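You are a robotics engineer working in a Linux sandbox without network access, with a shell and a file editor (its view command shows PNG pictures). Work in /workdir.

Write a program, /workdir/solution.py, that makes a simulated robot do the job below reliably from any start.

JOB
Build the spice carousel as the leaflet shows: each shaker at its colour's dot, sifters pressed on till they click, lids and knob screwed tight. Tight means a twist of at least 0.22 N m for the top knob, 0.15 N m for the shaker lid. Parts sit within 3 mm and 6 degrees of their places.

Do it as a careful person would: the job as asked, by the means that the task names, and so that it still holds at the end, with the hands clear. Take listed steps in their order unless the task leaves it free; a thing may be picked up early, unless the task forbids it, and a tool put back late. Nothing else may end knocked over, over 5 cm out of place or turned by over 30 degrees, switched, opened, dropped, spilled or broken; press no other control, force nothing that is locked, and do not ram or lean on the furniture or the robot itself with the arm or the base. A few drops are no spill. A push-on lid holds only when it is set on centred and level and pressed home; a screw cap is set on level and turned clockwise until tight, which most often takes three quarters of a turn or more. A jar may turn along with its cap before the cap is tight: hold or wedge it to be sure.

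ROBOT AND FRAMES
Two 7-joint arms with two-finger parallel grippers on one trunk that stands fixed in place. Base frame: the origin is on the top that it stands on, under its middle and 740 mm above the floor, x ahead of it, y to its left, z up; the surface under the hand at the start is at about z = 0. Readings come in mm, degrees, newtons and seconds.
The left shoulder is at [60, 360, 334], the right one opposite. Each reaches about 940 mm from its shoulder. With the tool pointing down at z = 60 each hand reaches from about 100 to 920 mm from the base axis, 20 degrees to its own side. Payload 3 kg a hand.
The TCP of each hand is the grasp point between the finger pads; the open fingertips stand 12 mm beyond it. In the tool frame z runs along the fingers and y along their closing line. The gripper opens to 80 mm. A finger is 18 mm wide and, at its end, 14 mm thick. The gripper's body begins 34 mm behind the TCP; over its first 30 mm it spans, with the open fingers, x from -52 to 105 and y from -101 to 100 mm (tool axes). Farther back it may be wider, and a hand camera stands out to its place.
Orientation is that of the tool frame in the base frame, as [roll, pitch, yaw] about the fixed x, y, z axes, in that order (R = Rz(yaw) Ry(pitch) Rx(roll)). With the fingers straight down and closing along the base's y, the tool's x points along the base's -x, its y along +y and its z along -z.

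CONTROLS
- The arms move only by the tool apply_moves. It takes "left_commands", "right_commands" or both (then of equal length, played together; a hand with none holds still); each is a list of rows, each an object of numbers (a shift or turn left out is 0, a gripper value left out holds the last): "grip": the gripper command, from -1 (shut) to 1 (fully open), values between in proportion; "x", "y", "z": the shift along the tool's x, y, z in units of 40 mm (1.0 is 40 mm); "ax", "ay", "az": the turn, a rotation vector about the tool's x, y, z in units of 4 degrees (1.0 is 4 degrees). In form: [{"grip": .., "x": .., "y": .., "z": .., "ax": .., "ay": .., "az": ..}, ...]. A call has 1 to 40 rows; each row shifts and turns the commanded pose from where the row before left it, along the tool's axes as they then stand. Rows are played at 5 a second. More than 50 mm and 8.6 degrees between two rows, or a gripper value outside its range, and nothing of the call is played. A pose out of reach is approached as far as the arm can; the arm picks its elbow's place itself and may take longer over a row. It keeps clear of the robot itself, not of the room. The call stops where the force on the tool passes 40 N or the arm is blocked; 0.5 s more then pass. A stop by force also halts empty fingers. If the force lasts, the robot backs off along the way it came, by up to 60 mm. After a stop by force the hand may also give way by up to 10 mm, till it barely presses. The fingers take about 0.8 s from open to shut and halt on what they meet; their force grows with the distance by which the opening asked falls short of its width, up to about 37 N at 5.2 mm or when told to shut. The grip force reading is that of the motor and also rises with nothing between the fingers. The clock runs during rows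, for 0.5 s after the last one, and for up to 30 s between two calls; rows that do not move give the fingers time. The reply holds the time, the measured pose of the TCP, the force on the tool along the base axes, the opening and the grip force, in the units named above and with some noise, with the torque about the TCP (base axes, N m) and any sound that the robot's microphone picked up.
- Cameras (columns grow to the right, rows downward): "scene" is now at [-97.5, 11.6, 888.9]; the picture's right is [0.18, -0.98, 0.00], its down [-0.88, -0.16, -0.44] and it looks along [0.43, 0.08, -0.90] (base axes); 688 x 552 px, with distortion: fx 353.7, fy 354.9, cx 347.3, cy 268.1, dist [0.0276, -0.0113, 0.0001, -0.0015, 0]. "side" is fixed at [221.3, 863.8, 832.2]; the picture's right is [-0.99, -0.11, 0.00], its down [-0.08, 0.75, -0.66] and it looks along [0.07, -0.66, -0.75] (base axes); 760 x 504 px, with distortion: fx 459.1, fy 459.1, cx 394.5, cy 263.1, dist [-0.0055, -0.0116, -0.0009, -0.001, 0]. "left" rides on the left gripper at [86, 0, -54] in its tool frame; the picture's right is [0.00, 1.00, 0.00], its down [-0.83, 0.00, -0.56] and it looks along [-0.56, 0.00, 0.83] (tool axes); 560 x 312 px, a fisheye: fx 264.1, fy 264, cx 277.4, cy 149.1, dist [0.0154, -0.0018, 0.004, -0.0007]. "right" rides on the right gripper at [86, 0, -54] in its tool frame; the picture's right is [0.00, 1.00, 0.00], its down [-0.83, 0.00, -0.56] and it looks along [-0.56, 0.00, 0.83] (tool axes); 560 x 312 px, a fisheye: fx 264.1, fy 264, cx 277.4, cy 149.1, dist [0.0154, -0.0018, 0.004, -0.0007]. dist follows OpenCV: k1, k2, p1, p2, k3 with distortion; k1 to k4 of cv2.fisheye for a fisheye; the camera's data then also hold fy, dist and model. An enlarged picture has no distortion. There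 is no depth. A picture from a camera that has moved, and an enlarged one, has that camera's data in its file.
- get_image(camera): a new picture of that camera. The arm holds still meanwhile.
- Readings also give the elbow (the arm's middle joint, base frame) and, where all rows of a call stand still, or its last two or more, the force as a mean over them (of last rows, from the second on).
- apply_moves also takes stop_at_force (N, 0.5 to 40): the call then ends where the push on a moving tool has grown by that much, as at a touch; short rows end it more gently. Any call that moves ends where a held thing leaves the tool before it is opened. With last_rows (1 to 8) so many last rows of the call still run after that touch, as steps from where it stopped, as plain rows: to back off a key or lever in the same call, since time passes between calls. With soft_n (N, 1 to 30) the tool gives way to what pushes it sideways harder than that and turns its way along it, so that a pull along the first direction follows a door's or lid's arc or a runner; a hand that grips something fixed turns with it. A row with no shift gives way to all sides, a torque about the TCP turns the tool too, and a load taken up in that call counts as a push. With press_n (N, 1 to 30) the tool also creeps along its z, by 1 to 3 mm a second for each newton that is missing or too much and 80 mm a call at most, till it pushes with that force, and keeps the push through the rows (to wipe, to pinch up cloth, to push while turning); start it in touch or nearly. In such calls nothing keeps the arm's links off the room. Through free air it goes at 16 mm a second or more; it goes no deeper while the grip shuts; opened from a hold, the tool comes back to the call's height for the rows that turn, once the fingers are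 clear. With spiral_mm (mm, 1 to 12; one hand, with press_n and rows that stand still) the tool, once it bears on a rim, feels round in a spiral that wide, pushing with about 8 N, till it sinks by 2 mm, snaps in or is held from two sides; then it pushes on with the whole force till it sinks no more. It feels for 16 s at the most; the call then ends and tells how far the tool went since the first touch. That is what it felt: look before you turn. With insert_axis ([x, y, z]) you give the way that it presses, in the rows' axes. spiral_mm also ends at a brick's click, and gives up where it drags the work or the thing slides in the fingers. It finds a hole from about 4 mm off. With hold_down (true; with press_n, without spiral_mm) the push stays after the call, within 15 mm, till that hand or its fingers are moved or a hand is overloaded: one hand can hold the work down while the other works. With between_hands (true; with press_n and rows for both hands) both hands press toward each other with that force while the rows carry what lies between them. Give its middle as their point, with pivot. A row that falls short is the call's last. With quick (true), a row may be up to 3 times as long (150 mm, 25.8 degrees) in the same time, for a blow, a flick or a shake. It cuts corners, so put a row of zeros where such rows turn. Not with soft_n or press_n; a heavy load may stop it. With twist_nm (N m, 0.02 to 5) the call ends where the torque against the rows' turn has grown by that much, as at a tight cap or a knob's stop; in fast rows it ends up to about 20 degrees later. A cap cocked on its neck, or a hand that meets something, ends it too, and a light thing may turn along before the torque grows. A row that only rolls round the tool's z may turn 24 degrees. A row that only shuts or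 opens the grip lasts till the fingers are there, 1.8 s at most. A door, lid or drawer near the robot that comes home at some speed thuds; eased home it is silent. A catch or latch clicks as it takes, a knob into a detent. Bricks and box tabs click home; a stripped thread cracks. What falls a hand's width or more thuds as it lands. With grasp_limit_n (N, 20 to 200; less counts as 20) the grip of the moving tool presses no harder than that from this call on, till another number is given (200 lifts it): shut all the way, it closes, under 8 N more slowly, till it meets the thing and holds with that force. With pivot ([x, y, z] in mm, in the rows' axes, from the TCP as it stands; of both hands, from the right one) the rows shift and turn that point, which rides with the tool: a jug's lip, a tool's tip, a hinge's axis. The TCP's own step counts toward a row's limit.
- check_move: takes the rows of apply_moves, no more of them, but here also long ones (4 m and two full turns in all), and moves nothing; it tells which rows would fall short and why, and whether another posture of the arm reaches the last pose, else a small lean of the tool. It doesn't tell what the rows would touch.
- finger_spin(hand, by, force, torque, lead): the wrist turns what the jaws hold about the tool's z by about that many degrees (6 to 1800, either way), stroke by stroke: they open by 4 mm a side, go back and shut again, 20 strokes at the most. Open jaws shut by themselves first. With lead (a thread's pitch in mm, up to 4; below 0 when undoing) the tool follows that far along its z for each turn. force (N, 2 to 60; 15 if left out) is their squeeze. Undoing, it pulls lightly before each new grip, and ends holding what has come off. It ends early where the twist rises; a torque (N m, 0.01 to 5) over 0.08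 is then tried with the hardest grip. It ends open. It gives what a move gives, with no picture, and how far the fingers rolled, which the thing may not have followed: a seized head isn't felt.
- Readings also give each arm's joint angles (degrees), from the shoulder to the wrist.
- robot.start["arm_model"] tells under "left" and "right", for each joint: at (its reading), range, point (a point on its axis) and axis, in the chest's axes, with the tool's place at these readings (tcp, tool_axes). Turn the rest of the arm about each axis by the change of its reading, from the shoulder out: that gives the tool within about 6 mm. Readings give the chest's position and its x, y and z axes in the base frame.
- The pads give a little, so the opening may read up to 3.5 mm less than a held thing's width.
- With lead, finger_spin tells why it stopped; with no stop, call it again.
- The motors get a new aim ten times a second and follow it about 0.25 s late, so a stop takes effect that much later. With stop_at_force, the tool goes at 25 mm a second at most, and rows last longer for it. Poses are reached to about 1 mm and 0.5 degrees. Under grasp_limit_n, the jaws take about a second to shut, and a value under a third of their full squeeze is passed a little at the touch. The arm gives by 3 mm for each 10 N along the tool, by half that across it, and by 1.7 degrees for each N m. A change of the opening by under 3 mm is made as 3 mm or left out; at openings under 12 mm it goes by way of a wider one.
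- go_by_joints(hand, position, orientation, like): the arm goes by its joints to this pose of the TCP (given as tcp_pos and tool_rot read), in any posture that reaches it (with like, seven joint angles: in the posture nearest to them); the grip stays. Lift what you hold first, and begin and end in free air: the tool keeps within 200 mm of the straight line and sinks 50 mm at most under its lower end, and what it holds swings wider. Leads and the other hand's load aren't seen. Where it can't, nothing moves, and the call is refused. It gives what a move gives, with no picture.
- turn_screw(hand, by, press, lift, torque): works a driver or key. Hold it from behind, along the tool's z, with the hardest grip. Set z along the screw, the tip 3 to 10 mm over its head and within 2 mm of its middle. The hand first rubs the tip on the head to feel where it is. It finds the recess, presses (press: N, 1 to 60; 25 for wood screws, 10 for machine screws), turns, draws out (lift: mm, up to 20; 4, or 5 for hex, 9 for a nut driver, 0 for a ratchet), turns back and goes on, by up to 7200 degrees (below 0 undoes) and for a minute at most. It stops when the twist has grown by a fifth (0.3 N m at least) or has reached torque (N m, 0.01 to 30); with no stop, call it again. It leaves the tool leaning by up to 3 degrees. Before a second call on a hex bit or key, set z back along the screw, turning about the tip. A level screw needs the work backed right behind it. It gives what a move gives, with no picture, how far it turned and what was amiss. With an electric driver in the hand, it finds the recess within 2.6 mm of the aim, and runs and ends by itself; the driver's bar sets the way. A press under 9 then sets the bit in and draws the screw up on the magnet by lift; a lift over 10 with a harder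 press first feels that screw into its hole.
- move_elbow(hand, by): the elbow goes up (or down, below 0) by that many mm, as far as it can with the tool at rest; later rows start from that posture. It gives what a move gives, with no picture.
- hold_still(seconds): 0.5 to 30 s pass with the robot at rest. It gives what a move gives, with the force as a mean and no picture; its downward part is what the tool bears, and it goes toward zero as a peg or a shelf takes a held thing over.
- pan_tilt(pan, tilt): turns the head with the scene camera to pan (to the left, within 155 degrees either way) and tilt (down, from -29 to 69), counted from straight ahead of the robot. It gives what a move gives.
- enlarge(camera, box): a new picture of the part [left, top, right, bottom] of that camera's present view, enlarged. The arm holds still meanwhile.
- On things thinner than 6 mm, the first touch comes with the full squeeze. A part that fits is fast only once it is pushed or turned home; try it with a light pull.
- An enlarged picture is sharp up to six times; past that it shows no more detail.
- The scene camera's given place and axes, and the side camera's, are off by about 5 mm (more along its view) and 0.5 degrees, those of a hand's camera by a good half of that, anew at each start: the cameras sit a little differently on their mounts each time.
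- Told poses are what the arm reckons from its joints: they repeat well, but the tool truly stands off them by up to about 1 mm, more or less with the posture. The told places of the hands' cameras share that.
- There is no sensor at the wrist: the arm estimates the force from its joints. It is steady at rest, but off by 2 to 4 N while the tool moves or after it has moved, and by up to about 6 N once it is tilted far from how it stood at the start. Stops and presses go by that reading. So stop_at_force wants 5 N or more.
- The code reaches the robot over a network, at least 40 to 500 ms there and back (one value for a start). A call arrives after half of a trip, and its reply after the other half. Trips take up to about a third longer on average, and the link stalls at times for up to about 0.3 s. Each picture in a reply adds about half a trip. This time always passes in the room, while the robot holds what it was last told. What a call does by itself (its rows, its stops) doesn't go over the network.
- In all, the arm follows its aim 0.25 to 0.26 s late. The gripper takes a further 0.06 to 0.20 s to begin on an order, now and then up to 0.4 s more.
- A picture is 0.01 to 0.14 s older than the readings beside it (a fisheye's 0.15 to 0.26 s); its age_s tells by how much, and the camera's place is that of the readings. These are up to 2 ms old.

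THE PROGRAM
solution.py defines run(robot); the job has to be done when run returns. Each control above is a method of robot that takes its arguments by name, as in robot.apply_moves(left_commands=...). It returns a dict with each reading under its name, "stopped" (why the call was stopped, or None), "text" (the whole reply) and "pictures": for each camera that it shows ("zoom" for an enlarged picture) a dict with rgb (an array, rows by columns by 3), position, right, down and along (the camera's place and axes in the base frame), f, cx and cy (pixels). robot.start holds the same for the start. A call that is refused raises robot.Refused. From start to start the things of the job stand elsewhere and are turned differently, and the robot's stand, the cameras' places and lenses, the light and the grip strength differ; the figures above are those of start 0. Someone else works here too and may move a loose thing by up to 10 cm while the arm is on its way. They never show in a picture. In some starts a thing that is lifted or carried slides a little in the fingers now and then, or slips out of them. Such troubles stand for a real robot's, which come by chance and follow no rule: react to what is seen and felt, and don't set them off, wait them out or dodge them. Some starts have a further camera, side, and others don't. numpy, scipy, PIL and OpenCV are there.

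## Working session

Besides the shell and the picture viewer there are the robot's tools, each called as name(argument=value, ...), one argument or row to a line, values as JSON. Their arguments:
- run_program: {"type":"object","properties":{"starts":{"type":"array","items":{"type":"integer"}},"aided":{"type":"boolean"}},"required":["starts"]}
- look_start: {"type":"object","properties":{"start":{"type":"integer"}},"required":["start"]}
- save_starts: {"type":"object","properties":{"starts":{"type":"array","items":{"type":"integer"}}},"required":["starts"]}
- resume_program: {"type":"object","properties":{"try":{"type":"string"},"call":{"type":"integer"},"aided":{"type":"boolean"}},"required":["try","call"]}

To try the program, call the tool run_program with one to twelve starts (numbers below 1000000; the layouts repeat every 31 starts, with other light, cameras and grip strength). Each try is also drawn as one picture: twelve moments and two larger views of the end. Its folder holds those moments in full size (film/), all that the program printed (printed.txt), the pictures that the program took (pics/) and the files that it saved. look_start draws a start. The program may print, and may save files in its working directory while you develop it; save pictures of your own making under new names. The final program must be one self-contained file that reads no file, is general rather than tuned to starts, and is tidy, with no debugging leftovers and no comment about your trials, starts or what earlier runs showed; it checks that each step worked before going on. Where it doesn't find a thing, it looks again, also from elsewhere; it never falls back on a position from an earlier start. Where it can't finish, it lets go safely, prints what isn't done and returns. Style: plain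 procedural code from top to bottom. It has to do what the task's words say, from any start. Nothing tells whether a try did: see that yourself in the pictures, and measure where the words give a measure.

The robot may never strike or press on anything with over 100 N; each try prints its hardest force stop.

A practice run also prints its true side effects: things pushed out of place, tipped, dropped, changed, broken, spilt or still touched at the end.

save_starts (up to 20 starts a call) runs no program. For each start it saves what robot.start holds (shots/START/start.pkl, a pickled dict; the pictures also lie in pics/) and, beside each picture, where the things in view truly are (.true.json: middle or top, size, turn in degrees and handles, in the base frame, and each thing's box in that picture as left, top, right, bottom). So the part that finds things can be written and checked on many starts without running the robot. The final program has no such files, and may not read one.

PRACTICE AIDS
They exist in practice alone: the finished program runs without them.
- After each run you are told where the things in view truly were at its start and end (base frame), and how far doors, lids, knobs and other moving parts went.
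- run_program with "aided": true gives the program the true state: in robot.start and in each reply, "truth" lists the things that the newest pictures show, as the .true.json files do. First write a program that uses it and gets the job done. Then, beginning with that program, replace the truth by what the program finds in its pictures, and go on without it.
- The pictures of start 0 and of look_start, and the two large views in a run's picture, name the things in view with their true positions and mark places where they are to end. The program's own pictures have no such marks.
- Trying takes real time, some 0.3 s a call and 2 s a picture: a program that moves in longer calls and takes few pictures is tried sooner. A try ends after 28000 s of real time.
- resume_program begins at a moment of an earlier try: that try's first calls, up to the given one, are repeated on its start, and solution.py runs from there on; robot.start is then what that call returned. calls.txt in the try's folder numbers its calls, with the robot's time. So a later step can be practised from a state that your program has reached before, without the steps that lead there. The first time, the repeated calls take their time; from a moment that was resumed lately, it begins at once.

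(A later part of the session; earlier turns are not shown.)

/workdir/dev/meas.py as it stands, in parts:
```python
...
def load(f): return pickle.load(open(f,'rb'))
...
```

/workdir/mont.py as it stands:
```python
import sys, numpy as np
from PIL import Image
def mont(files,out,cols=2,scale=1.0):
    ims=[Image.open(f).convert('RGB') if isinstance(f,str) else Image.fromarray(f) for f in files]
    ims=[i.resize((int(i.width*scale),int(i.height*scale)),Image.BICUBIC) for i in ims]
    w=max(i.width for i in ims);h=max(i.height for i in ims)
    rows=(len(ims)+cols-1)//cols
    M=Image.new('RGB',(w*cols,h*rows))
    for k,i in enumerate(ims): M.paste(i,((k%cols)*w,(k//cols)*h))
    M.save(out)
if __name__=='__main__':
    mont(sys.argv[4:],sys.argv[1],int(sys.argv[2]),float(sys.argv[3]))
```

View /workdir/start0/pics/000_scene.png

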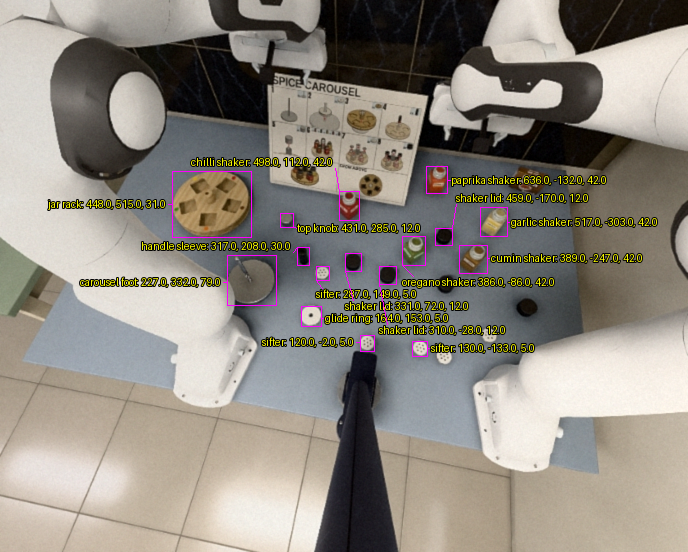

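View /workdir/start0/pics/000_side.png

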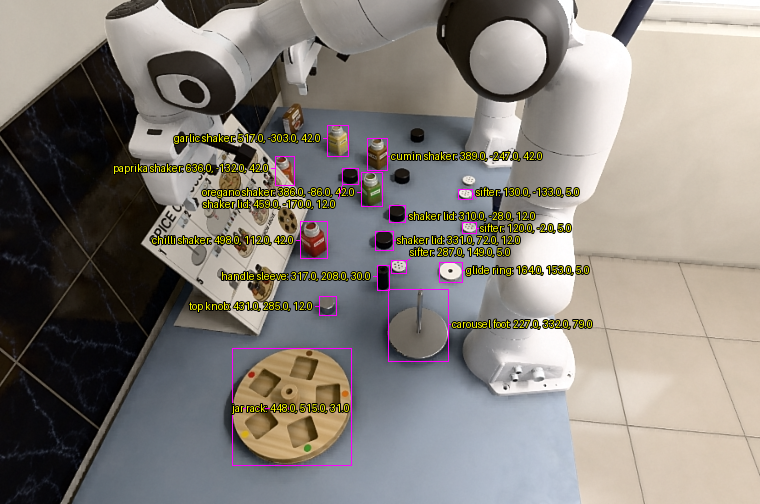

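```bash
cd /workdir && ls runs/002_start0 runs/002_start0/pics runs/003_start0 runs/004_start0 runs/005_start0 v; python3 - <<'E'
import json
for s in range(16):
    import glob
    seen={}
    for f in glob.glob(f'shots/{s}/pics/*.true.json'):
        for t in json.load(open(f))['things']:
            seen[(t['name'],tuple(t['centre']))]=t
    o={}
    for (n,c),t in seen.items(): o.setdefault(n,[]).append((int(c[0]),int(c[1])))
    print(s,{k.replace('shaker','').replace('carousel ','').strip():v for k,v in sorted(o.items())})
E
```

```text
runs/002_start0:
calls.txt
film
film.png
pics
printed.txt
solution.py
z_foot.png
z_jars.png
z_l1.png
z_l2.png
z_l3.png
z_l4.png
z_leaf.png
z_mast.png
z_mid.png
z_rack.png
z_sfoot.png
z_sj.png
z_srack.png

runs/002_start0/pics:
000_left.json
000_left.png
000_right.json
000_right.png
000_scene.json
000_scene.png
000_side.json
000_side.png
001_zoom.json
001_zoom.png
002_zoom.json
002_zoom.png
003_zoom.json
003_zoom.png
004_zoom.json
004_zoom.png
005_zoom.json
005_zoom.png
006_zoom.json
006_zoom.png
007_zoom.json
007_zoom.png
008_zoom.json
008_zoom.png
009_zoom.json
009_zoom.png
010_zoom.json
010_zoom.png
011_zoom.json
011_zoom.png
012_zoom.json
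012_zoom.png
014_zoom.json
014_zoom.png

runs/003_start0:
calls.txt
film
film.png
h0.pkl
h0.png
h1.pkl
h1.png
h2.pkl
h2.png
h3.pkl
h3.png
h4.pkl
h4.png
l0.pkl
l0.png
l1.pkl
l1.png
l2.pkl
l2.png
l3.pkl
l3.png
pics
printed.txt
solution.py

runs/004_start0:
c0_s.pkl
c0_s.png
c0_w.pkl
c0_w.png
c1_s.pkl
c1_s.png
c1_w.pkl
c1_w.png
c2_s.pkl
c2_s.png
c2_w.pkl
c2_w.png
c3_s.pkl
c3_s.png
c3_w.pkl
c3_w.png
c4_s.pkl
c4_s.png
c4_w.pkl
c4_w.png
c5_s.pkl
c5_s.png
c5_w.pkl
c5_w.png
c6_s.pkl
c6_s.png
c6_w.pkl
c6_w.png
c7_s.pkl
c7_s.png
c7_w.pkl
c7_w.png
c8_s.pkl
c8_s.png
c8_w.pkl
c8_w.png
c9_s.pkl
c9_s.png
c9_w.pkl
c9_w.png
calls.txt
film
film.png
g0.pkl
g0.png
g1.pkl
g1.png
g2.pkl
g2.png
g3.pkl
g3.png
o_foot.pkl
o_foot.png
o_jar.pkl
o_jar.png
o_jar2.pkl
o_jar2.png
o_knob.pkl
o_knob.png
o_lid.pkl
o_lid.png
o_ring.pkl
o_ring.png
o_sleeve.pkl
o_sleeve.png
o_tip.pkl
o_tip.png
pics
printed.txt
r0.pkl
r0.png
r1.pkl
r1.png
r2.pkl
r2.png
r2_h.pkl
r2_h.png
solution.py

runs/005_start0:
c0_s.pkl
c0_s.png
c0_w.pkl
c0_w.png
c10_s.pkl
c10_s.png
c10_w.pkl
c10_w.png
c11_s.pkl
c11_s.png
c11_w.pkl
c11_w.png
c1_s.pkl
c1_s.png
c1_w.pkl
c1_w.png
c4_s.pkl
c4_s.png
c4_w.pkl
c4_w.png
c5_s.pkl
c5_s.png
c5_w.pkl
c5_w.png
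c6_s.pkl
c6_s.png
c6_w.pkl
c6_w.png
c7_s.pkl
c7_s.png
c7_w.pkl
c7_w.png
c8_s.pkl
c8_s.png
c8_w.pkl
c8_w.png
c9_s.pkl
c9_s.png
c9_w.pkl
c9_w.png
calls.txt
film
film.png
o_jarA.pkl
o_jarA.png
o_jarB.pkl
o_jarB.png
o_jarC.pkl
o_jarC.png
o_jarD.pkl
o_jarD.png
o_jarE.pkl
o_jarE.png
o_lidA.pkl
o_lidA.png
o_lidB.pkl
o_lidB.png
o_mastA.pkl
o_mastA.png
o_sifA.pkl
o_sifA.png
o_sleeveA.pkl
o_sleeveA.png
o_tipB.pkl
o_tipB.png
pics
printed.txt
r0.pkl
r0.png
r0_h.pkl
r0_h.png
r1.pkl
r1.png
r1_h.pkl
r1_h.png
r2.pkl
r2.png
r2_h.pkl
r2_h.png
r3.pkl
r3.png
r3_h.pkl
r3_h.png
r4.pkl
r4.png
r4_h.pkl
r4_h.png
r6.pkl
r6.png
r6_h.pkl
r6_h.png
solution.py

v:
a.png
b.png
g0.png
g1.png
g2.png
g3.png
0 {'foot': [(227, 332)], 'chilli': [(498, 112)], 'cumin': [(389, -247)], 'garlic': [(517, -303)], 'glide ring': [(164, 153)], 'handle sleeve': [(317, 208)], 'jar rack': [(448, 515)], 'oregano': [(386, -86)], 'paprika': [(636, -132)], 'lid': [(331, 72), (310, -28), (459, -170)], 'sifter': [(287, 149), (120, -2), (130, -133)], 'top knob': [(431, 285)]}
1 {'foot': [(320, 305)], 'chilli': [(430, 85)], 'cumin': [(550, -127)], 'garlic': [(477, -190)], 'glide ring': [(173, 214)], 'handle sleeve': [(476, 176)], 'jar rack': [(327, 546)], 'oregano': [(549, 35)], 'paprika': [(443, -20)], 'lid': [(384, 151), (331, 62), (354, -5)], 'sifter': [(270, 154), (125, 70), (243, -60)], 'top knob': [(458, 299)]}
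2 {'foot': [(158, 190)], 'chilli': [(402, 180)], 'cumin': [(397, -121)], 'garlic': [(474, -260)], 'glide ring': [(205, 362)], 'handle sleeve': [(399, 269)], 'jar rack': [(270, 583)], 'oregano': [(430, 4)], 'paprika': [(482, -124)], 'lid': [(371, 88), (261, 37), (362, -49)], 'sifter': [(169, 61), (83, 36), (116, -103)], 'top knob': [(403, 323)]}
3 {'foot': [(356, 148)], 'chilli': [(460, -15)], 'cumin': [(488, -306)], 'garlic': [(441, -487)], 'glide ring': [(161, 94)], 'handle sleeve': [(227, 278)], 'jar rack': [(256, 505)], 'oregano': [(476, -91)], 'paprika': [(520, -181)], 'lid': [(317, -30), (404, -162), (327, -109)], 'sifter': [(249, -67), (116, -12), (163, -216)], 'top knob': [(384, 263)]}
4 {'foot': [(378, 128)], 'chilli': [(502, -15)], 'cumin': [(519, -257)], 'garlic': [(594, -331)], 'glide ring': [(151, 100)], 'handle sleeve': [(260, 110)], 'jar rack': [(274, 491)], 'oregano': [(485, -102)], 'paprika': [(440, -242)], 'lid': [(430, -5), (391, -95), (368, -182)], 'sifter': [(208, -1), (290, -7), (135, -68)], 'top knob': [(510, 246)]}
5 {'foot': [(226, 217)], 'chilli': [(392, 106)], 'cumin': [(493, -175)], 'garlic': [(442, -301)], 'glide ring': [(449, 303)], 'handle sleeve': [(354, 178)], 'jar rack': [(208, 580)], 'oregano': [(430, 18)], 'paprika': [(429, -99)], 'lid': [(300, 43), (352, -59), (287, -45)], 'sifter': [(174, 84), (123, 8), (274, -115)], 'top knob': [(361, 389)]}
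6 {'foot': [(344, 182)], 'chilli': [(419, -44)], 'cumin': [(419, -244)], 'garlic': [(614, -162)], 'glide ring': [(485, 219)], 'handle sleeve': [(281, 317)], 'jar rack': [(395, 552)], 'oregano': [(513, -50)], 'paprika': [(500, -229)], 'lid': [(438, 65), (411, -121), (334, -86)], 'sifter': [(347, 64), (244, -66), (155, -63)], 'top knob': [(505, 317)]}
7 {'foot': [(384, 213)], 'chilli': [(496, 96)], 'cumin': [(437, -153)], 'garlic': [(351, -270)], 'glide ring': [(252, 328)], 'handle sleeve': [(505, 255)], 'jar rack': [(374, 570)], 'oregano': [(407, 77)], 'paprika': [(463, -61)], 'lid': [(246, 177), (224, 95), (354, 2)], 'sifter': [(145, 142), (109, 66), (232, 13)], 'top knob': [(460, 347)]}
8 {'foot': [(276, 276)], 'chilli': [(477, 151)], 'cumin': [(442, -136)], 'garlic': [(484, -290)], 'glide ring': [(428, 297)], 'handle sleeve': [(407, 176)], 'jar rack': [(372, 663)], 'oregano': [(451, 33)], 'paprika': [(512, -63)], 'lid': [(157, 161), (312, 113), (287, -29)], 'sifter': [(93, 111), (204, 57), (174, -21)], 'top knob': [(377, 473)]}
9 {'foot': [(320, 190)], 'chilli': [(456, 74)], 'cumin': [(382, -223)], 'garlic': [(549, -289)], 'glide ring': [(179, 145)], 'handle sleeve': [(187, 266)], 'jar rack': [(344, 452)], 'oregano': [(456, -34)], 'paprika': [(450, -159)], 'lid': [(336, 29), (361, -50), (330, -123)], 'sifter': [(163, 62), (259, -41), (133, -129)], 'top knob': [(474, 213)]}
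10 {'foot': [(285, 259)], 'chilli': [(401, 97)], 'cumin': [(517, -81)], 'garlic': [(538, -179)], 'glide ring': [(276, 114)], 'handle sleeve': [(99, 137)], 'jar rack': [(316, 603)], 'oregano': [(442, 21)], 'paprika': [(428, -79)], 'lid': [(363, 26), (357, -44), (340, -111)], 'sifter': [(192, 115), (151, -20), (230, -24)], 'top knob': [(485, 367)]}
11 {'foot': [(197, 77)], 'chilli': [(415, -59)], 'cumin': [(489, -265)], 'garlic': [(590, -336)], 'glide ring': [(415, 42)], 'handle sleeve': [(318, 123)], 'jar rack': [(299, 448)], 'oregano': [(450, -171)], 'paprika': [(415, -253)], 'lid': [(316, -39), (362, -143), (348, -265)], 'sifter': [(191, -57), (197, -127), (205, -206)], 'top knob': [(433, 179)]}
12 {'foot': [(401, 236)], 'chilli': [(393, 113)], 'cumin': [(396, -184)], 'garlic': [(507, -267)], 'glide ring': [(276, 224)], 'handle sleeve': [(258, 516)], 'jar rack': [(413, 622)], 'oregano': [(384, 34)], 'paprika': [(498, -14)], 'lid': [(268, 114), (283, 31), (331, -63)], 'sifter': [(113, 28), (183, 118), (264, -70)], 'top knob': [(415, 370)]}
13 {'foot': [(360, 204)], 'chilli': [(347, 68)], 'cumin': [(605, -166)], 'garlic': [(593, -248)], 'glide ring': [(191, 250)], 'handle sleeve': [(434, 74)], 'jar rack': [(379, 521)], 'oregano': [(477, -37)], 'paprika': [(470, -197)], 'lid': [(340, -3), (288, -79), (382, -156)], 'sifter': [(259, 14), (98, -6), (179, -153)], 'top knob': [(510, 119)]}
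14 {'foot': [(290, 197)], 'chilli': [(421, -11)], 'cumin': [(466, -272)], 'garlic': [(322, -431)], 'glide ring': [(454, 148)], 'handle sleeve': [(466, 312)], 'jar rack': [(296, 501)], 'oregano': [(498, -52)], 'paprika': [(488, -158)], 'lid': [(335, 30), (321, -58), (407, -184)], 'sifter': [(114, 122), (205, -66), (221, -178)], 'top knob': [(356, 316)]}
15 {'foot': [(237, 226)], 'chilli': [(454, 132)], 'cumin': [(464, -138)], 'garlic': [(299, -306)], 'glide ring': [(357, 365)], 'handle sleeve': [(114, 159)], 'jar rack': [(395, 640)], 'oregano': [(478, 20)], 'paprika': [(538, -63)], 'lid': [(350, 88), (321, 23), (357, -69)], 'sifter': [(221, 97), (158, 53), (212, -13)], 'top knob': [(393, 234)]}
```

View /workdir/runs/002_start0/z_leaf.png

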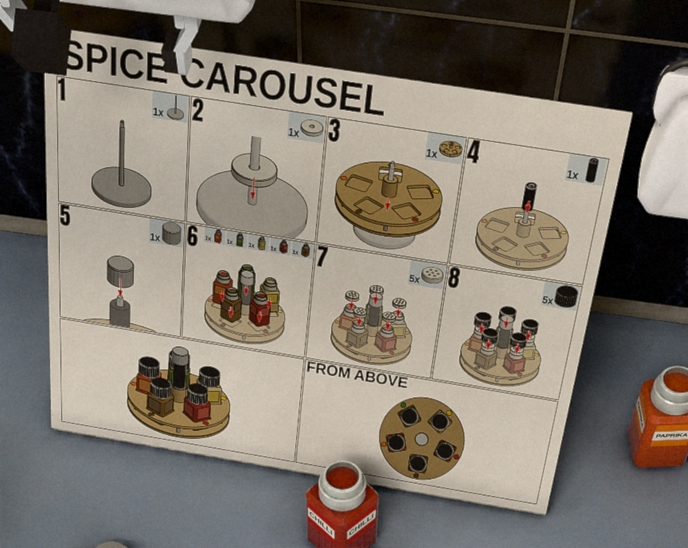

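```bash
cd /workdir && python3 mont.py v/a.png 2 1.0 runs/002_start0/z_l1.png runs/002_start0/z_l2.png runs/002_start0/z_l3.png runs/002_start0/z_l4.png; cat runs/006_start0/calls.txt | head -20; python3 -c "
import pickle
s=pickle.load(open('shots/0/start.pkl','rb'))
print(s.keys()); print(s['text']); print(s['arm_model'])"
```

```text
1 1.4 s apply_moves
2 3.3 s go_by_joints
3 5.4 s go_by_joints
4 6.4 s apply_moves
5 7.7 s apply_moves
6 8.7 s apply_moves
7 9.8 s apply_moves
8 11.0 s apply_moves
9 12.2 s apply_moves
10 13.3 s apply_moves
11 14.3 s apply_moves
12 15.4 s apply_moves
13 16.4 s apply_moves
14 17.4 s apply_moves
15 18.3 s apply_moves
16 20.1 s apply_moves
17 22.0 s apply_moves
18 23.6 s apply_moves
19 25.2 s apply_moves
20 27.3 s apply_moves
dict_keys(['stopped', 'text', 'time_s', 'left_tcp_pos', 'left_tool_rot', 'left_wrist_force', 'left_moment', 'left_finger_gap', 'left_grasp_force', 'left_joint angles', 'left_elbow', 'right_tcp_pos', 'right_tool_rot', 'right_wrist_force', 'right_moment', 'right_finger_gap', 'right_grasp_force', 'right_joint angles', 'right_elbow', 'chest position', 'chest axes', 'head pan, tilt', 'pictures', 'arm_model'])
time_s: 0.0
left_tcp_pos: [610.9, 286.7, 337.2]
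left_tool_rot: [-179.9, 0.0, -179.9]
left_wrist_force: [0.0, 0.0, 0.0]
left_moment: [0.0, 0.0, 0.0]
left_finger_gap: 80.0
left_grasp_force: 0.1
left_joint angles: [4.3, 1.2, 3.3, 116.4, 0.0, 62.4, 7.7]
left_elbow: [148.1, 349.1, 648.0]
right_tcp_pos: [534.0, -152.2, 307.2]
right_tool_rot: [180.0, 0.0, -180.0]
right_wrist_force: [0.0, 0.0, 0.0]
right_moment: [0.0, 0.0, 0.0]
right_finger_gap: 80.0
right_grasp_force: 0.1
right_joint angles: [18.0, -3.6, 5.6, 126.6, 0.4, 56.9, 23.4]
right_elbow: [117.0, -332.8, 655.2]
chest position: [-0.0, -0.0, 334.0]
chest axes: [[1.0, -0.0002, 0.0], [0.0002, 1.0, 0.0], [0.0, 0.0, 1.0]]
head pan, tilt: [10.4, 63.9]
{'left': {'at': [4.27, 1.17, 3.3, 116.37, -0.02, 62.42, 7.66], 'range': [[-164.0, 164.0], [-99.0, 99.0], [-164.0, 164.0], [6.0, 174.0], [-164.0, 164.0], [-33.0, 179.0], [-209.0, 119.0]], 'point': [[60.0, 360.0, 0.0], [60.0, 360.0, 0.0], [66.4, 359.5, 316.0], [148.2, 348.6, 314.3], [523.5, 298.6, 210.0], [523.5, 298.6, 210.0], [610.8, 286.9, 103.0]], 'axis': [[0.0, 0.0, -1.0], [0.0745, 0.9972, 0.0], [-0.0203, 0.0015, -0.9998], [0.1318, 0.9913, -0.0012], [-0.879, 0.1174, 0.4622], [0.132, 0.9913, -0.0009], [-0.0007, 0.001, 1.0]], 'slides': [False, False, False, False, False, False, False], 'tcp': [610.9, 286.8, 3.0], 'tool_axes': [[-1.0, -0.0014, -0.0007], [-0.0014, 1.0, -0.001], [0.0007, -0.001, -1.0]]}, 'right': {'at': [18.01, -3.57, 5.61, 126.61, 0.4, 56.95, 23.37], 'range': [[-164.0, 164.0], [-99.0, 99.0], [-164.0, 164.0], [6.0, 174.0], [-164.0, 164.0], [-33.0, 179.0], [-209.0, 119.0]], 'point': [[60.0, -360.0, 0.0], [60.0, -360.0, 0.0], [41.3, -366.1, 315.4], [116.7, -333.1, 320.5], [453.2, -187.0, 180.2], [453.2, -187.0, 180.2], [534.0, -152.1, 73.2]], 'axis': [[0.0, 0.0, 1.0], [-0.3091, 0.951, 0.0], [-0.0592, -0.0192, 0.9981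], [-0.4004, 0.9163, -0.0061], [0.7693, 0.3325, -0.5455], [-0.3969, 0.9179, -0.0002], [0.0, -0.0002, -1.0]], 'slides': [False, False, False, False, False, False, False], 'tcp': [534.0, -152.1, -26.8], 'tool_axes': [[-1.0, -0.0002, 0.0], [-0.0002, 1.0, -0.0002], [0.0, -0.0002, -1.0]]}}
```

View /workdir/v/a.png

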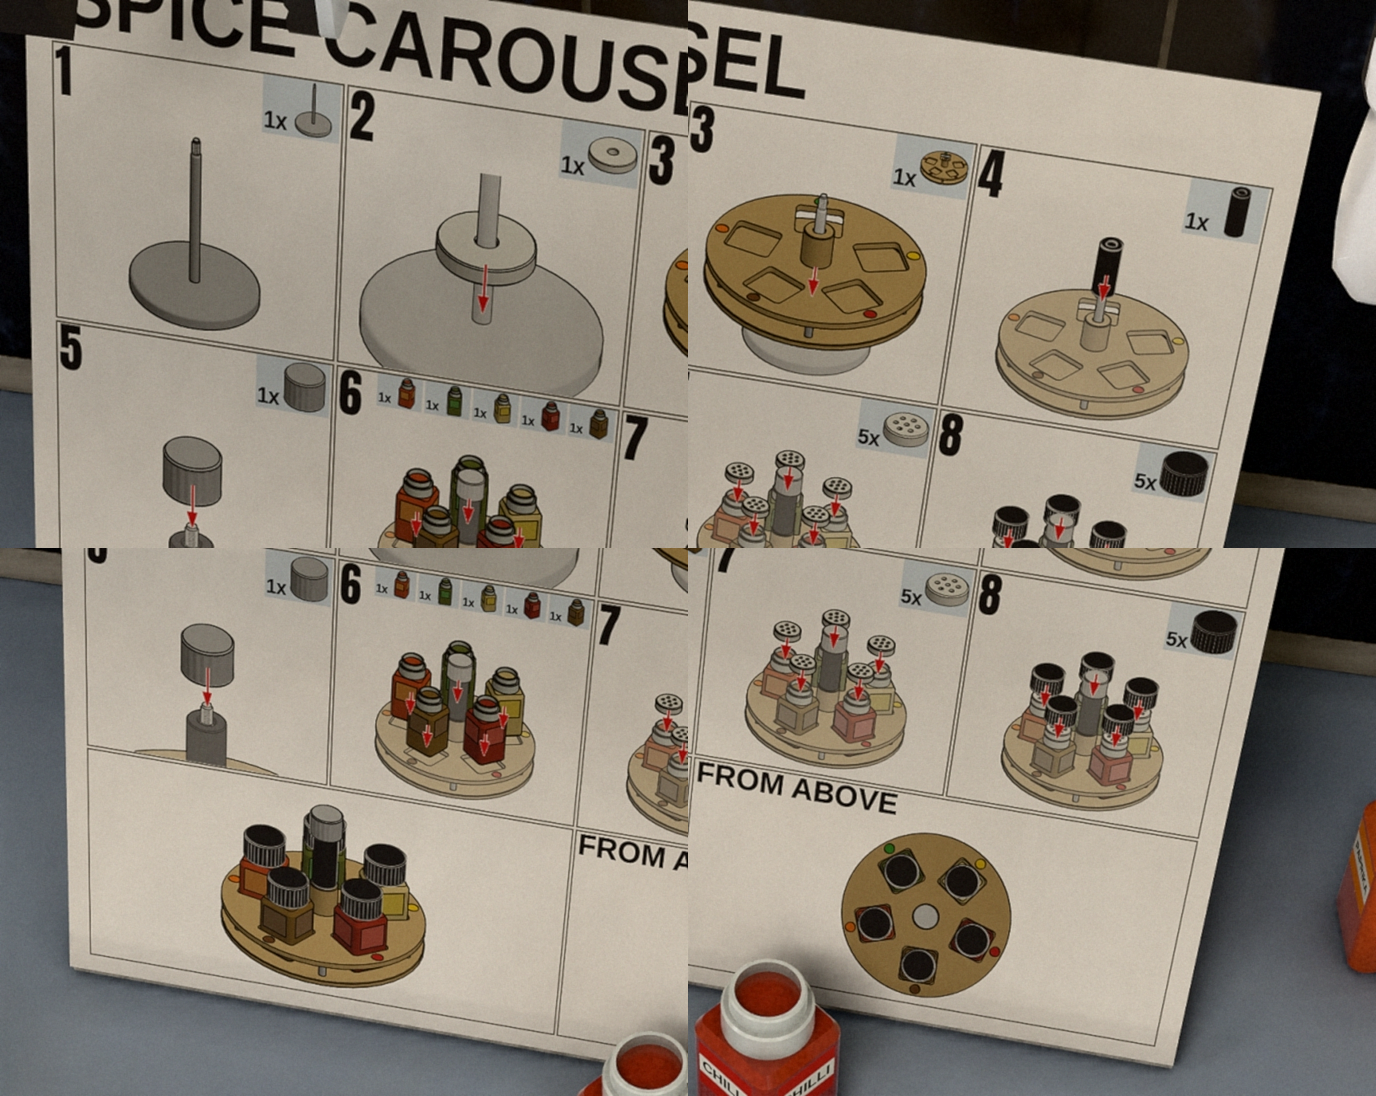

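```bash
cd /workdir && python3 mont.py v/a.png 4 0.7 runs/005_start0/o_jarA.png runs/005_start0/o_jarC.png runs/005_start0/r0.png runs/005_start0/o_mastA.png runs/004_start0/o_foot.png runs/004_start0/o_knob.png runs/005_start0/o_lidA.png runs/005_start0/o_tipB.png
```

```text
(no output)
```

View /workdir/v/a.png

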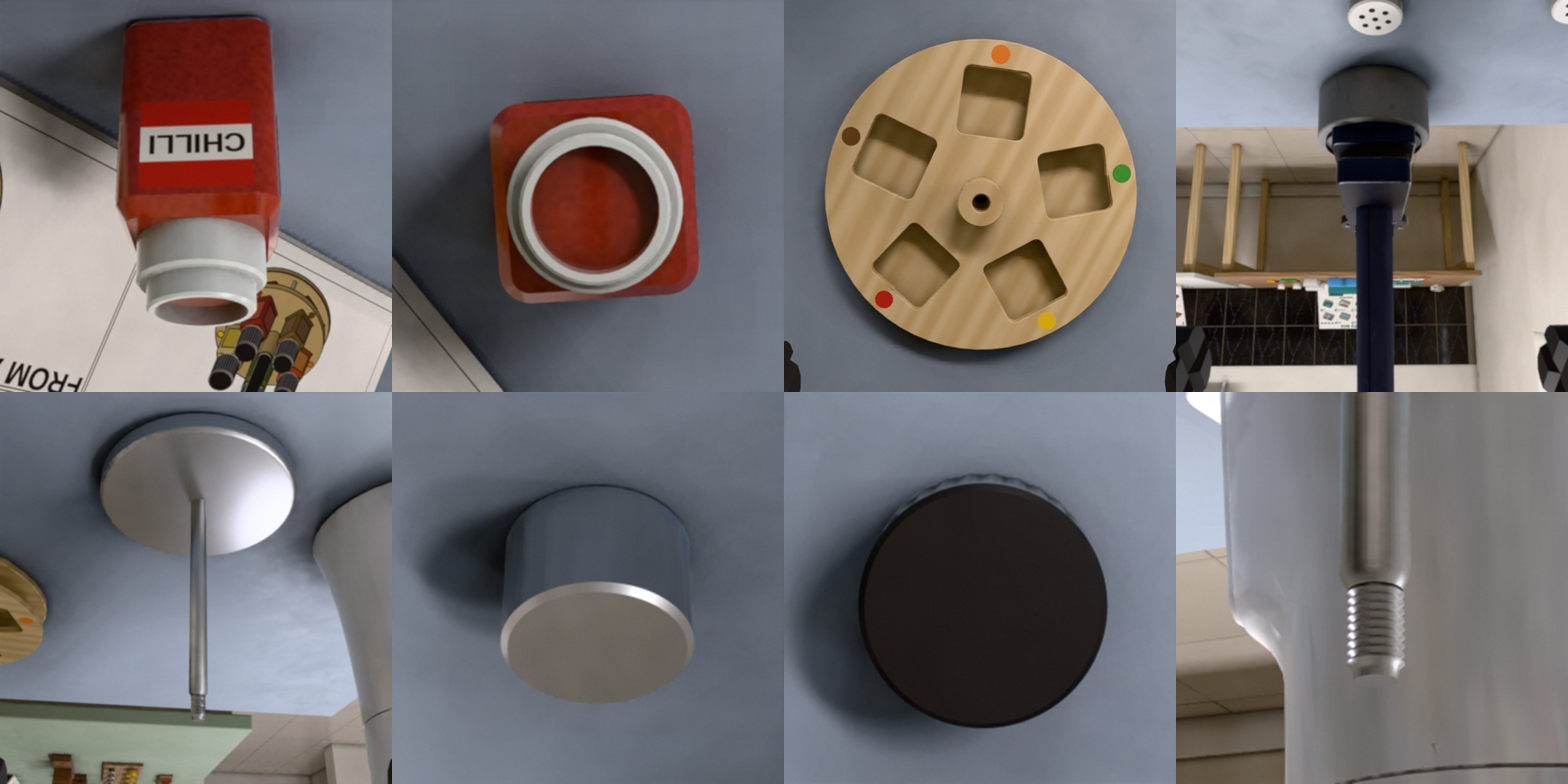

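```bash
mkdir -p /workdir/src && cd /workdir/src && cat > p0_head.py <<'E'
"""Builds the spice carousel: foot, glide ring, rack, sleeve, knob, shakers, sifters, lids.

Lengths are mm and angles degrees. A pose is a 4 x 4 matrix in the base frame; a part's own
frame lies in the middle of its underside.
"""
import itertools

import cv2
import numpy as np
from scipy import ndimage
from scipy.optimize import least_squares
from scipy.spatial.transform import Rotation

HANDS = ('left', 'right')

# Each part as upright prisms: (half the straight side, corner radius, bottom, top).
BODY = {
    'foot': [(0, 64, 0, 14.3), (0, 5, 14.3, 143), (0, 4, 143, 156)],
    'ring': [(0, 26, 0, 9)],
    'rack': [(0, 107.8, 0, 30), (0, 15, 30, 62)],
    'sleeve': [(0, 13, 0, 60)],
    'knob': [(0, 17, 0, 24)],
    'shaker': [(15.5, 6.5, 0, 58), (0, 18, 58, 75.5), (0, 15, 75.5, 83)],
    'sifter': [(0, 18, 0, 10)],
    'lid': [(0, 21.8, 0, 24.8)],
}
# Round edges that show in pictures: (radius, height).
RIMS = {
    'foot': [(63.6, 12.9), (61.8, 14.3), (64, 1)],
    'ring': [(26, 8.1), (25.1, 9), (5.3, 8.1), (6.1, 9), (26, 0.7)],
    'rack': [(107.8, 30), (14.9, 61.3), (14.1, 62.1), (5.5, 61.3), (6.3, 62.1)],
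    'sleeve': [(13, 59.2), (12.1, 60), (5.5, 59.2), (6.3, 60), (13, 0.7)],
    'knob': [(17, 22.8), (15.7, 24.1), (17, 0.8)],
    'shaker': [(14.9, 82.3), (14.2, 83.1), (12.5, 83.1), (18, 74.7), (16.8, 75.8), (18, 63.2)],
    'sifter': [(18, 8.7), (16.8, 10), (18, 0.5), (2, 10)],
    'lid': [(21.6, 23.9), (20.5, 24.8), (21.8, 0.5)],
}
POCKET_RADIUS, POCKET_FLOOR, DOT_RADIUS = 66.1, 6, 98.4

# The hand camera's nominal place in the tool frame.
CAMERA_PLACE, CAMERA_TURN = (86.4, 0, -54.35), (-34.25, 0, 90.08)

bot = {}      # the robot and its newest readings
hands = {}    # for each hand: its arm, camera, commanded pose and what it holds
things = []   # the parts that have been found
room = []     # fixed obstacles


E
cat > p1_geom.py <<'E'
# ---------------------------------------------------------------- geometry

def shift(x=0.0, y=0.0, z=0.0):
    pose = np.eye(4)
    pose[:3, 3] = x, y, z
    return pose


def turn(x=0.0, y=0.0, z=0.0):
    """The pose that turns by this rotation vector."""
    pose = np.eye(4)
    pose[:3, :3] = cv2.Rodrigues(np.radians([x, y, z], dtype=float))[0]
    return pose


def pose_of(position, angles):
    pose = shift(*position)
    pose[:3, :3] = Rotation.from_euler('xyz', angles, degrees=True).as_matrix()
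    return pose


def inverse(pose):
    back = np.eye(4)
    back[:3, :3] = pose[:3, :3].T
    back[:3, 3] = -pose[:3, 3] @ pose[:3, :3]
    return back


def carry(pose, points):
    """Points of the pose's own frame, in the frame that the pose is given in."""
    return np.asarray(points, float) @ pose[:3, :3].T + pose[:3, 3]


def rotation_vector(pose):
    return Rotation.from_matrix(pose[:3, :3]).as_rotvec(degrees=True)


def length(vectors):
    return np.sqrt(np.sum(np.square(vectors), axis=-1))


def unit(vectors):
    return vectors / (length(vectors)[..., None] + 1e-12)


def wrap(angle, period=360):
    return (angle + period / 2) % period - period / 2


def bearing(vector):
    return np.degrees(np.arctan2(vector[1], vector[0]))


def towards(angle):
    """Level unit vectors with these bearings."""
    angle = np.radians(angle)
    return np.stack([np.cos(angle), np.sin(angle), 0 * angle], -1)


def tilt_of(pose):
    return np.degrees(np.arccos(np.clip(pose[2, 2], -1, 1)))


def upright(pose):
    return shift(*pose[:3, 3]) @ turn(z=bearing(pose[:3, 0]))


def spun(pose, centre, angle):
    """The pose, turned about the vertical through a point."""
    return shift(*centre[:2]) @ turn(z=angle) @ shift(-centre[0], -centre[1]) @ pose


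def hand_pose(position, heading, lean=0.0):
    """Fingers down, the camera's side towards the heading and, with lean, lowered."""
    return shift(*position) @ turn(z=heading) @ turn(x=180) @ turn(y=-lean)


def heading_of(pose):
    return bearing(pose[:3, 1]) + 90


def lean_of(pose):
    return np.degrees(np.arctan2(-pose[2, 0], -pose[2, 2]))


def solid(pose, low, high, radius=0.0):
    """A box between two corners, its upright edges rounded outwards by the radius."""
    low, high = np.array(low, float), np.array(high, float)
    return inverse(pose @ shift(*(low + high) / 2)), np.abs(high - low) / 2, radius


def part_solids(kind, pose):
    return [solid(pose, (-half, -half, bottom), (half, half, top), radius)
            for half, radius, bottom, top in BODY[kind]]


def distance(points, solids):
    """Each point's distance from the nearest solid, negative inside it."""
    nearest = np.full(np.shape(points)[:-1], 1e3)
    for into, half, radius in solids:
        out = np.abs(carry(into, points)) - half
        x, y, z = out[..., 0], out[..., 1], out[..., 2]
        side = np.hypot(np.maximum(x, 0), np.maximum(y, 0)) + np.minimum(np.maximum(x, y), 0) - radius
        away = np.hypot(np.maximum(side, 0), np.maximum(z, 0)) + np.minimum(np.maximum(side, z), 0)
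        nearest = np.minimum(nearest, away)
    return nearest


def hand_boxes(gap):
    """The fingers, palm, cable box, camera and wrist as pairs of corners in the tool frame."""
    boxes = [((-23, -101, -46), (23, 101, -34)), ((-30, -101, -105), (30, 101, -46)),
             ((-52, -17, -82), (-30, 17, -45)), ((74, -17, -82), (104, 17, -52)),
             ((88, -17, -52), (96, 17, -50)), ((30, -10, -98), (82, 10, -68)),
             ((-46, -92, -200), (46, 46, -105))]
    for side in (-1, 1):
        for thick, back, front in ((14, 0, 12), (19, -12, 0), (26, -34, -12)):
            boxes.append(((-9.5, side * gap / 2, back), (9.5, side * (gap / 2 + thick), front)))
    return boxes


def hand_solids(pose, gap):
    return [solid(pose, low, high) for low, high in hand_boxes(gap)]


def outline(half, radius, count):
    """Points and tangents round a square with rounded corners, or round a circle."""
    normal = towards((np.arange(count) + 0.5) * 360 / count)
    points, tangents = radius * normal + half * np.sign(normal), np.cross([0, 0, 1], normal)
    if half:
        sides = towards(np.arange(4) * 90.0).repeat(count, 0)
        along = np.cross([0, 0, 1], sides)
        steps = np.tile(np.linspace(-half, half, count), 4)[:, None]
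        points = np.vstack([points, (half + radius) * sides + steps * along])
        tangents = np.vstack([tangents, along])
    return points, tangents


E
cat > p2_vision.py <<'E'
# ---------------------------------------------------------------- measuring in pictures

def project(picture, points):
    seen = carry(inverse(picture['camera']), points)
    return seen[..., :2] / np.maximum(seen[..., 2:], 1.0) * picture['f'] + picture['centre']


def sample(image, pixels):
    """The image's values at these pixels; zero outside."""
    flat = pixels.reshape(-1, 2).astype(np.float32)
    count = len(flat)
    flat = np.resize(flat, (count // 1000 + 1, 1000, 2))
    values = cv2.remap(image, flat, None, cv2.INTER_LINEAR)
    return values.reshape(flat.shape[0] * 1000, -1)[:count].reshape(pixels.shape[:-1] + image.shape[2:])


def inside(picture, pixels, border=3):
    size = np.array(picture['rgb'].shape[1::-1])
    return np.all((pixels > border) & (pixels < size - 1 - border), axis=-1)


def edge_field(rgb):
    """Edge strength with its direction as a doubled angle, so that either contrast counts alike."""
    smooth = cv2.GaussianBlur(np.sqrt(rgb.astype(np.float32) + 4), (0, 0), 1.0)
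    across, down = cv2.Sobel(smooth, -1, 1, 0) / 8, cv2.Sobel(smooth, -1, 0, 1) / 8
    field = np.dstack([(across ** 2 - down ** 2).sum(2), (2 * across * down).sum(2)])
    return field / (np.sqrt(length(field))[..., None] + 1e-6)


def levelled(field):
    """The field with strong and faint edges brought near to each other."""
    return field / (length(field)[..., None] + 0.15)


def doubled(normals):
    return np.stack([normals[..., 0] ** 2 - normals[..., 1] ** 2, 2 * normals[..., 0] * normals[..., 1]], -1)


def visible(picture, points, solids):
    """Which points lie in the picture with nothing between them and the camera."""
    way = picture['camera'][:3, 3] - points
    reach = np.minimum(1.2 * 1.19 ** np.arange(29), length(way)[:, None] - 30)
    along = points[:, None] + unit(way)[:, None] * reach[..., None]
    return inside(picture, project(picture, points)) & (distance(along, solids).min(1) > -0.45)


def part_edges(kind, eye):
    """Points and tangents of a part's edges as seen from the eye, all in its own frame."""
    pieces = []
    for radius, height in RIMS[kind]:
        points, tangents = outline(0, radius, int(np.clip(4 * radius, 12, 120)))
        pieces.append((points + [0, 0, height], tangents))
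    for half, radius, bottom, top in BODY[kind]:
        if top - bottom > 11 and kind != 'rack':
            for side in (-1, 1):
                corner = half * np.sign(towards(bearing(eye) + side * 90))
                way = eye[:2] - corner[:2]
                graze = bearing(way) + side * np.degrees(np.arccos(radius / max(length(way), radius)))
                heights = np.linspace(bottom + 2, top - 2, int(min(top - bottom, 60) / 1.5))[:, None]
                if length(way) > 1.5 * radius:
                    pieces.append((corner + radius * towards(graze) + heights * [0, 0, 1], 0 * heights + [0, 0, 1]))
    if kind == 'shaker':
        for height in (1.0, 58):
            points, tangents = outline(15.5, 6.5, 16)
            pieces.append((points + [0, 0, height], tangents))
        for height in (38, 48.7):
            points, tangents = outline(14, 8, 16)
            pieces.append((points[16:] + [0, 0, height], tangents[16:]))
    if kind == 'rack':
        for pocket in range(5):
            for (points, tangents), radius in ((outline(18.2, 5, 14), POCKET_RADIUS), (outline(0, 6.3, 12), DOT_RADIUS)):
                place = turn(z=72 * pocket) @ shift(radius, 0, 30)
                pieces.append((carry(place, points), tangents @ place[:3, :3].T))
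    return np.vstack([piece[0] for piece in pieces]), np.vstack([piece[1] for piece in pieces])


def edges_in_view(picture, kind, pose, others=()):
    points, tangents = part_edges(kind, carry(inverse(pose), picture['camera'][:3, 3]))
    shown = visible(picture, carry(pose, points), part_solids(kind, pose) + picture['hand'] + list(others))
    return points[shown], tangents[shown]


def image_edges(picture, pose, points, tangents):
    """Pixels and image normals of edge points."""
    pixels = project(picture, carry(pose, points))
    along = unit(project(picture, carry(pose, points + 0.05 * tangents)) - pixels)
    return pixels, along[:, ::-1] * [1, -1]


def agreement(picture, pose, edges):
    """From 0 to 1: how much of the edges shows where the pose has it."""
    if len(edges[0]) < 12:
        return 0.0
    pixels, normals = image_edges(picture, pose, *edges)
    field = sample(levelled(picture['field']), pixels)
    return float(np.mean(np.sum(field * doubled(normals), -1)))


def coarse_match(picture, edges, poses, axes, reach):
    """The best of the poses, each slid up to reach along the two axes, and its worth."""
    centre = carry(poses[0], edges[0].mean(0))
    scale = picture['f'] / length(centre - picture['camera'][:3, 3])
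    step = max(reach / 14, 1.5 / scale)
    blurred = cv2.GaussianBlur(levelled(picture['field']), (0, 0), 0.5 * step * scale)
    steps = np.arange(-np.ceil(reach / step), np.ceil(reach / step) + 1) * step
    slides = np.array([pair for pair in itertools.product(steps, steps) if length(pair) <= reach + step]) @ axes
    points, tangents = (values[::len(values) // 250 + 1] for values in edges)
    best = (-1, poses[0])
    for pose in poses:
        normals = image_edges(picture, pose, points, tangents)[1]
        pixels = project(picture, carry(pose, points) + slides[:, None])
        worth = np.sum(sample(blurred, pixels) * doubled(normals), -1).mean(1)
        if worth.max() > best[0]:
            best = (worth.max(), shift(*slides[worth.argmax()]) @ pose)
    return best[1], step


def nudged(pose, middle, change):
    """The pose shifted by the first three values and turned about the middle by the last three."""
    return shift(*(middle + change[:3])) @ turn(*change[3:]) @ shift(*-middle) @ pose


def refine(views, pose, freedom, start=1.0):
    """Draws the pose onto the edges of (picture, edges) pairs.

    Each row of freedom is a shift and turn by which the pose may plausibly be wrong;
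    start is how far from their places the edges are first looked for.
    """
    middle = carry(pose, np.vstack([edges[0] for _, edges in views]).mean(0))
    freedom = np.array(freedom, float)
    amount = np.zeros(len(freedom))
    taps = np.linspace(-2.5, 2.5, 21)
    for width in np.r_[np.geomspace(start, 0.12, 9), 0.12, 0.12, 0.12]:
        normal_matrix, pull = np.eye(len(amount)), -amount
        for picture, edges in views:
            now = nudged(pose, middle, amount @ freedom)
            pixels, normals = image_edges(picture, now, *edges)
            slopes = np.stack([np.sum((project(picture, carry(nudged(now, middle, 0.01 * row), edges[0])) - pixels)
                                      * normals, -1) / 0.01 for row in freedom], 1)
            spread = max(1.3, width * picture['f'] / length(middle - picture['camera'][:3, 3]))
            field = sample(picture['field'], pixels[:, None] + spread * taps[:, None] * normals[:, None])
            strength = np.maximum(2 * np.sum(field * doubled(normals)[:, None], -1) - length(field), 0)
            weights = strength ** 2 * np.exp(-taps ** 2 / 2)
            offsets = spread * (weights @ taps) / (weights.sum(1) + 1e-9)
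            trust = weights.max(1) / (weights.max(1) + 0.12 ** 2) / (2 * spread) ** 2
            normal_matrix = normal_matrix + slopes.T @ (trust[:, None] * slopes)
            pull = pull + slopes.T @ (trust * offsets) * 1.4
        amount = amount + np.linalg.solve(normal_matrix, pull)
    return nudged(pose, middle, amount @ freedom)


def standing_freedom(kind, height=1.0):
    """The ways in which an upright part may be off."""
    rows = [[10, 0, 0, 0, 0, 0], [0, 10, 0, 0, 0, 0], [0, 0, height, 0, 0, 0]]
    return rows + [[0, 0, 0, 0, 0, 10]] if kind in ('shaker', 'rack') else rows


def match_standing(picture, kind, guess, reach, swing=0, others=()):
    """An upright part's pose within reach and swing of the guess, and how well it agrees."""
    pose, edges = guess, edges_in_view(picture, kind, guess, others)
    for _ in range(3):
        if len(edges[0]) < 12:
            return guess, 0.0
        turns = np.linspace(-swing, swing, 2 * int(swing / max(reach / 8, 1.5) + 0.99) + 1)
        poses = [pose @ turn(z=angle) for angle in turns]
        pose, step = coarse_match(picture, edges, poses, np.eye(3)[:2], reach)
        edges = edges_in_view(picture, kind, pose, others)
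        if reach < 6:
            break
        reach, swing = 2 * step, min(swing, 6)
    if len(edges[0]) < 12:
        return guess, 0.0
    pose = refine([(picture, edges)], pose, standing_freedom(kind), max(step, 0.5))
    return pose, agreement(picture, pose, edges)


E
cd /workdir && cat > dev/off.py <<'E'
# offline helpers: loads the src parts as one namespace
import glob, pickle, sys, time, json
import numpy as np
np.set_printoptions(precision=2, suppress=True, linewidth=170)
for _f in sorted(glob.glob('/workdir/src/p*.py')):
    exec(compile(open(_f).read(), _f, 'exec'))
sys.path.insert(0, '/workdir')
from mont import mont
def oldpic(f, d=np.zeros(6), gap=80):
    p = pickle.load(open(f, 'rb')) if isinstance(f, str) else f
    R = np.c_[p['right'], p['down'], p['along']]; u, _, vt = np.linalg.svd(R)
    C = np.eye(4); C[:3, :3] = u @ vt; C[:3, 3] = p['position']
    C = C @ shift(*d[:3]) @ turn(*d[3:])
    hand = []
    if 'tcp' in p:
        T = np.eye(4); T[:3, 3], T[:3, :3] = p['tcp']; hand = hand_solids(T, gap)
    return dict(rgb=p['rgb'], camera=C, f=p['f'], centre=np.array([p['cx'], p['cy']]), field=edge_field(p['rgb']), hand=hand)
def overlay(pic, items, scale=1.0):
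    im = cv2.resize(pic['rgb'], None, fx=scale, fy=scale, interpolation=cv2.INTER_CUBIC)
    for kind, pose in items:
        pts = edges_in_view(pic, kind, pose)[0]
        for u in (project(pic, carry(pose, pts)) + 0.5) * scale - 0.5:
            cv2.circle(im, (int(u[0] * 16), int(u[1] * 16)), 14, (0, 255, 0), -1, cv2.LINE_AA, 4)
    return im
E
cat > /tmp/t1.py <<'E'
exec(open('/workdir/dev/off.py').read())
DR=np.array([0.21,0.45,-0.06,0.23,-0.16,0.07]); DL=np.array([-0.71,0.1,2.67,0,0.18,0.03])
ims=[]
for f,kind,g,sw in [('005_start0/o_jarA','shaker',(498,112,-37),45),('005_start0/o_jarB','shaker',(498,112,-37),45),('005_start0/o_jarC','shaker',(498,112,-37),45),('005_start0/o_jarD','shaker',(498,112,-37),45),('005_start0/o_jarE','shaker',(498,112,-37),45),
  ('005_start0/r0','rack',(448,515,-6),36),('005_start0/r1','rack',(448,515,-6),36),('005_start0/r2','rack',(448,515,-6),36),('005_start0/r3','rack',(448,515,-6),36),('004_start0/o_foot','foot',(227,332,0),0),('004_start0/o_knob','knob',(431,285,0),0),('005_start0/o_lidA','lid',(331,72,0),0),('005_start0/o_lidB','lid',(331,72,0),0),
  ('004_start0/o_ring','ring',(164,153,0),0),('004_start0/o_sleeve','sleeve',(317,208,0),0),('005_start0/o_sleeveA','sleeve',(317,208,0),0)]+[('005_start0/c%d_s'%i,'sifter',(287,149,0),0) for i in (0,1,4,5,6,7,8,9,10,11)]:
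    p=pickle.load(open('/workdir/runs/'+f+'.pkl','rb'))
    pic=oldpic(p,DL if p['hand']=='left' else DR)
    t=time.time()
    pose,ag=match_standing(pic,kind,shift(g[0]+6,g[1]-5)@turn(z=g[2]+20*(sw>0)),15,sw)
    print(f,p['hand'],pose[:3,3],round(bearing(pose[:3,0]),2),round(ag,2),'%.2fs'%(time.time()-t),round(p['f']))
    ims.append(overlay(pic,[(kind,pose)]))
mont([ims[i] for i in (0,2,5,9,10,12,13,14)],'/workdir/v/a.png',4,0.7)
E
python3 /tmp/t1.py
```

```text
005_start0/o_jarA right [498.87 113.3   -0.3 ] -36.64 0.73 0.56s 1150
005_start0/o_jarB right [499.44 113.25  -0.61] -37.27 0.71 0.71s 1575
005_start0/o_jarC right [498.43 112.33  -0.14] -37.03 0.83 0.62s 1593
005_start0/o_jarD right [498.74 112.07  -0.83] -36.17 0.72 0.51s 1374
005_start0/o_jarE right [498.42 113.15  -1.07] -36.88 0.74 0.53s 1387
005_start0/r0 left [447.48 514.78  -0.97] 48.12 0.83 0.49s 678
005_start0/r1 left [447.63 515.54  -0.58] 48.13 0.8 0.48s 679
005_start0/r2 left [447.84 514.86  -0.55] 48.12 0.8 0.50s 678
005_start0/r3 left [447.52 514.53  -1.04] 48.08 0.81 0.49s 678
004_start0/o_foot right [227.13 333.42  -0.54] 0.0 0.72 0.07s 732
004_start0/o_knob right [431.42 285.42  -0.34] 0.0 0.73 0.06s 2089
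005_start0/o_lidA right [331.42  72.06  -1.02] 0.0 0.74 0.07s 1972
005_start0/o_lidB right [330.92  72.47  -0.76] 0.0 0.81 0.07s 2089
004_start0/o_ring right [163.38 152.77  -0.06] 0.0 0.83 0.07s 2089
004_start0/o_sleeve right [317.15 208.59  -0.59] 0.0 0.82 0.06s 1613
005_start0/o_sleeveA right [317.09 207.94  -1.49] 0.0 0.68 0.06s 1823
005_start0/c0_s right [287.18 149.14  -0.02] 0.0 0.77 0.06s 2089
005_start0/c1_s right [287.45 149.25  -1.1 ] 0.0 0.76 0.06s 2089
005_start0/c4_s right [286.81 149.19  -0.09] 0.0 0.78 0.06s 2089
005_start0/c5_s right [286.48 149.2   -0.7 ] 0.0 0.83 0.06s 2089
005_start0/c6_s right [286.76 149.04  -0.53] 0.0 0.79 0.06s 2089
005_start0/c7_s right [287.23 149.13  -0.93] 0.0 0.79 0.06s 2059
005_start0/c8_s right [287.27 149.03  -1.12] 0.0 0.8 0.06s 2059
005_start0/c9_s right [286.84 149.11   0.23] 0.0 0.77 0.06s 2089
005_start0/c10_s right [286.78 148.76   0.32] 0.0 0.76 0.06s 2089
005_start0/c11_s right [287.04 149.33  -0.91] 0.0 0.79 0.06s 1671
```

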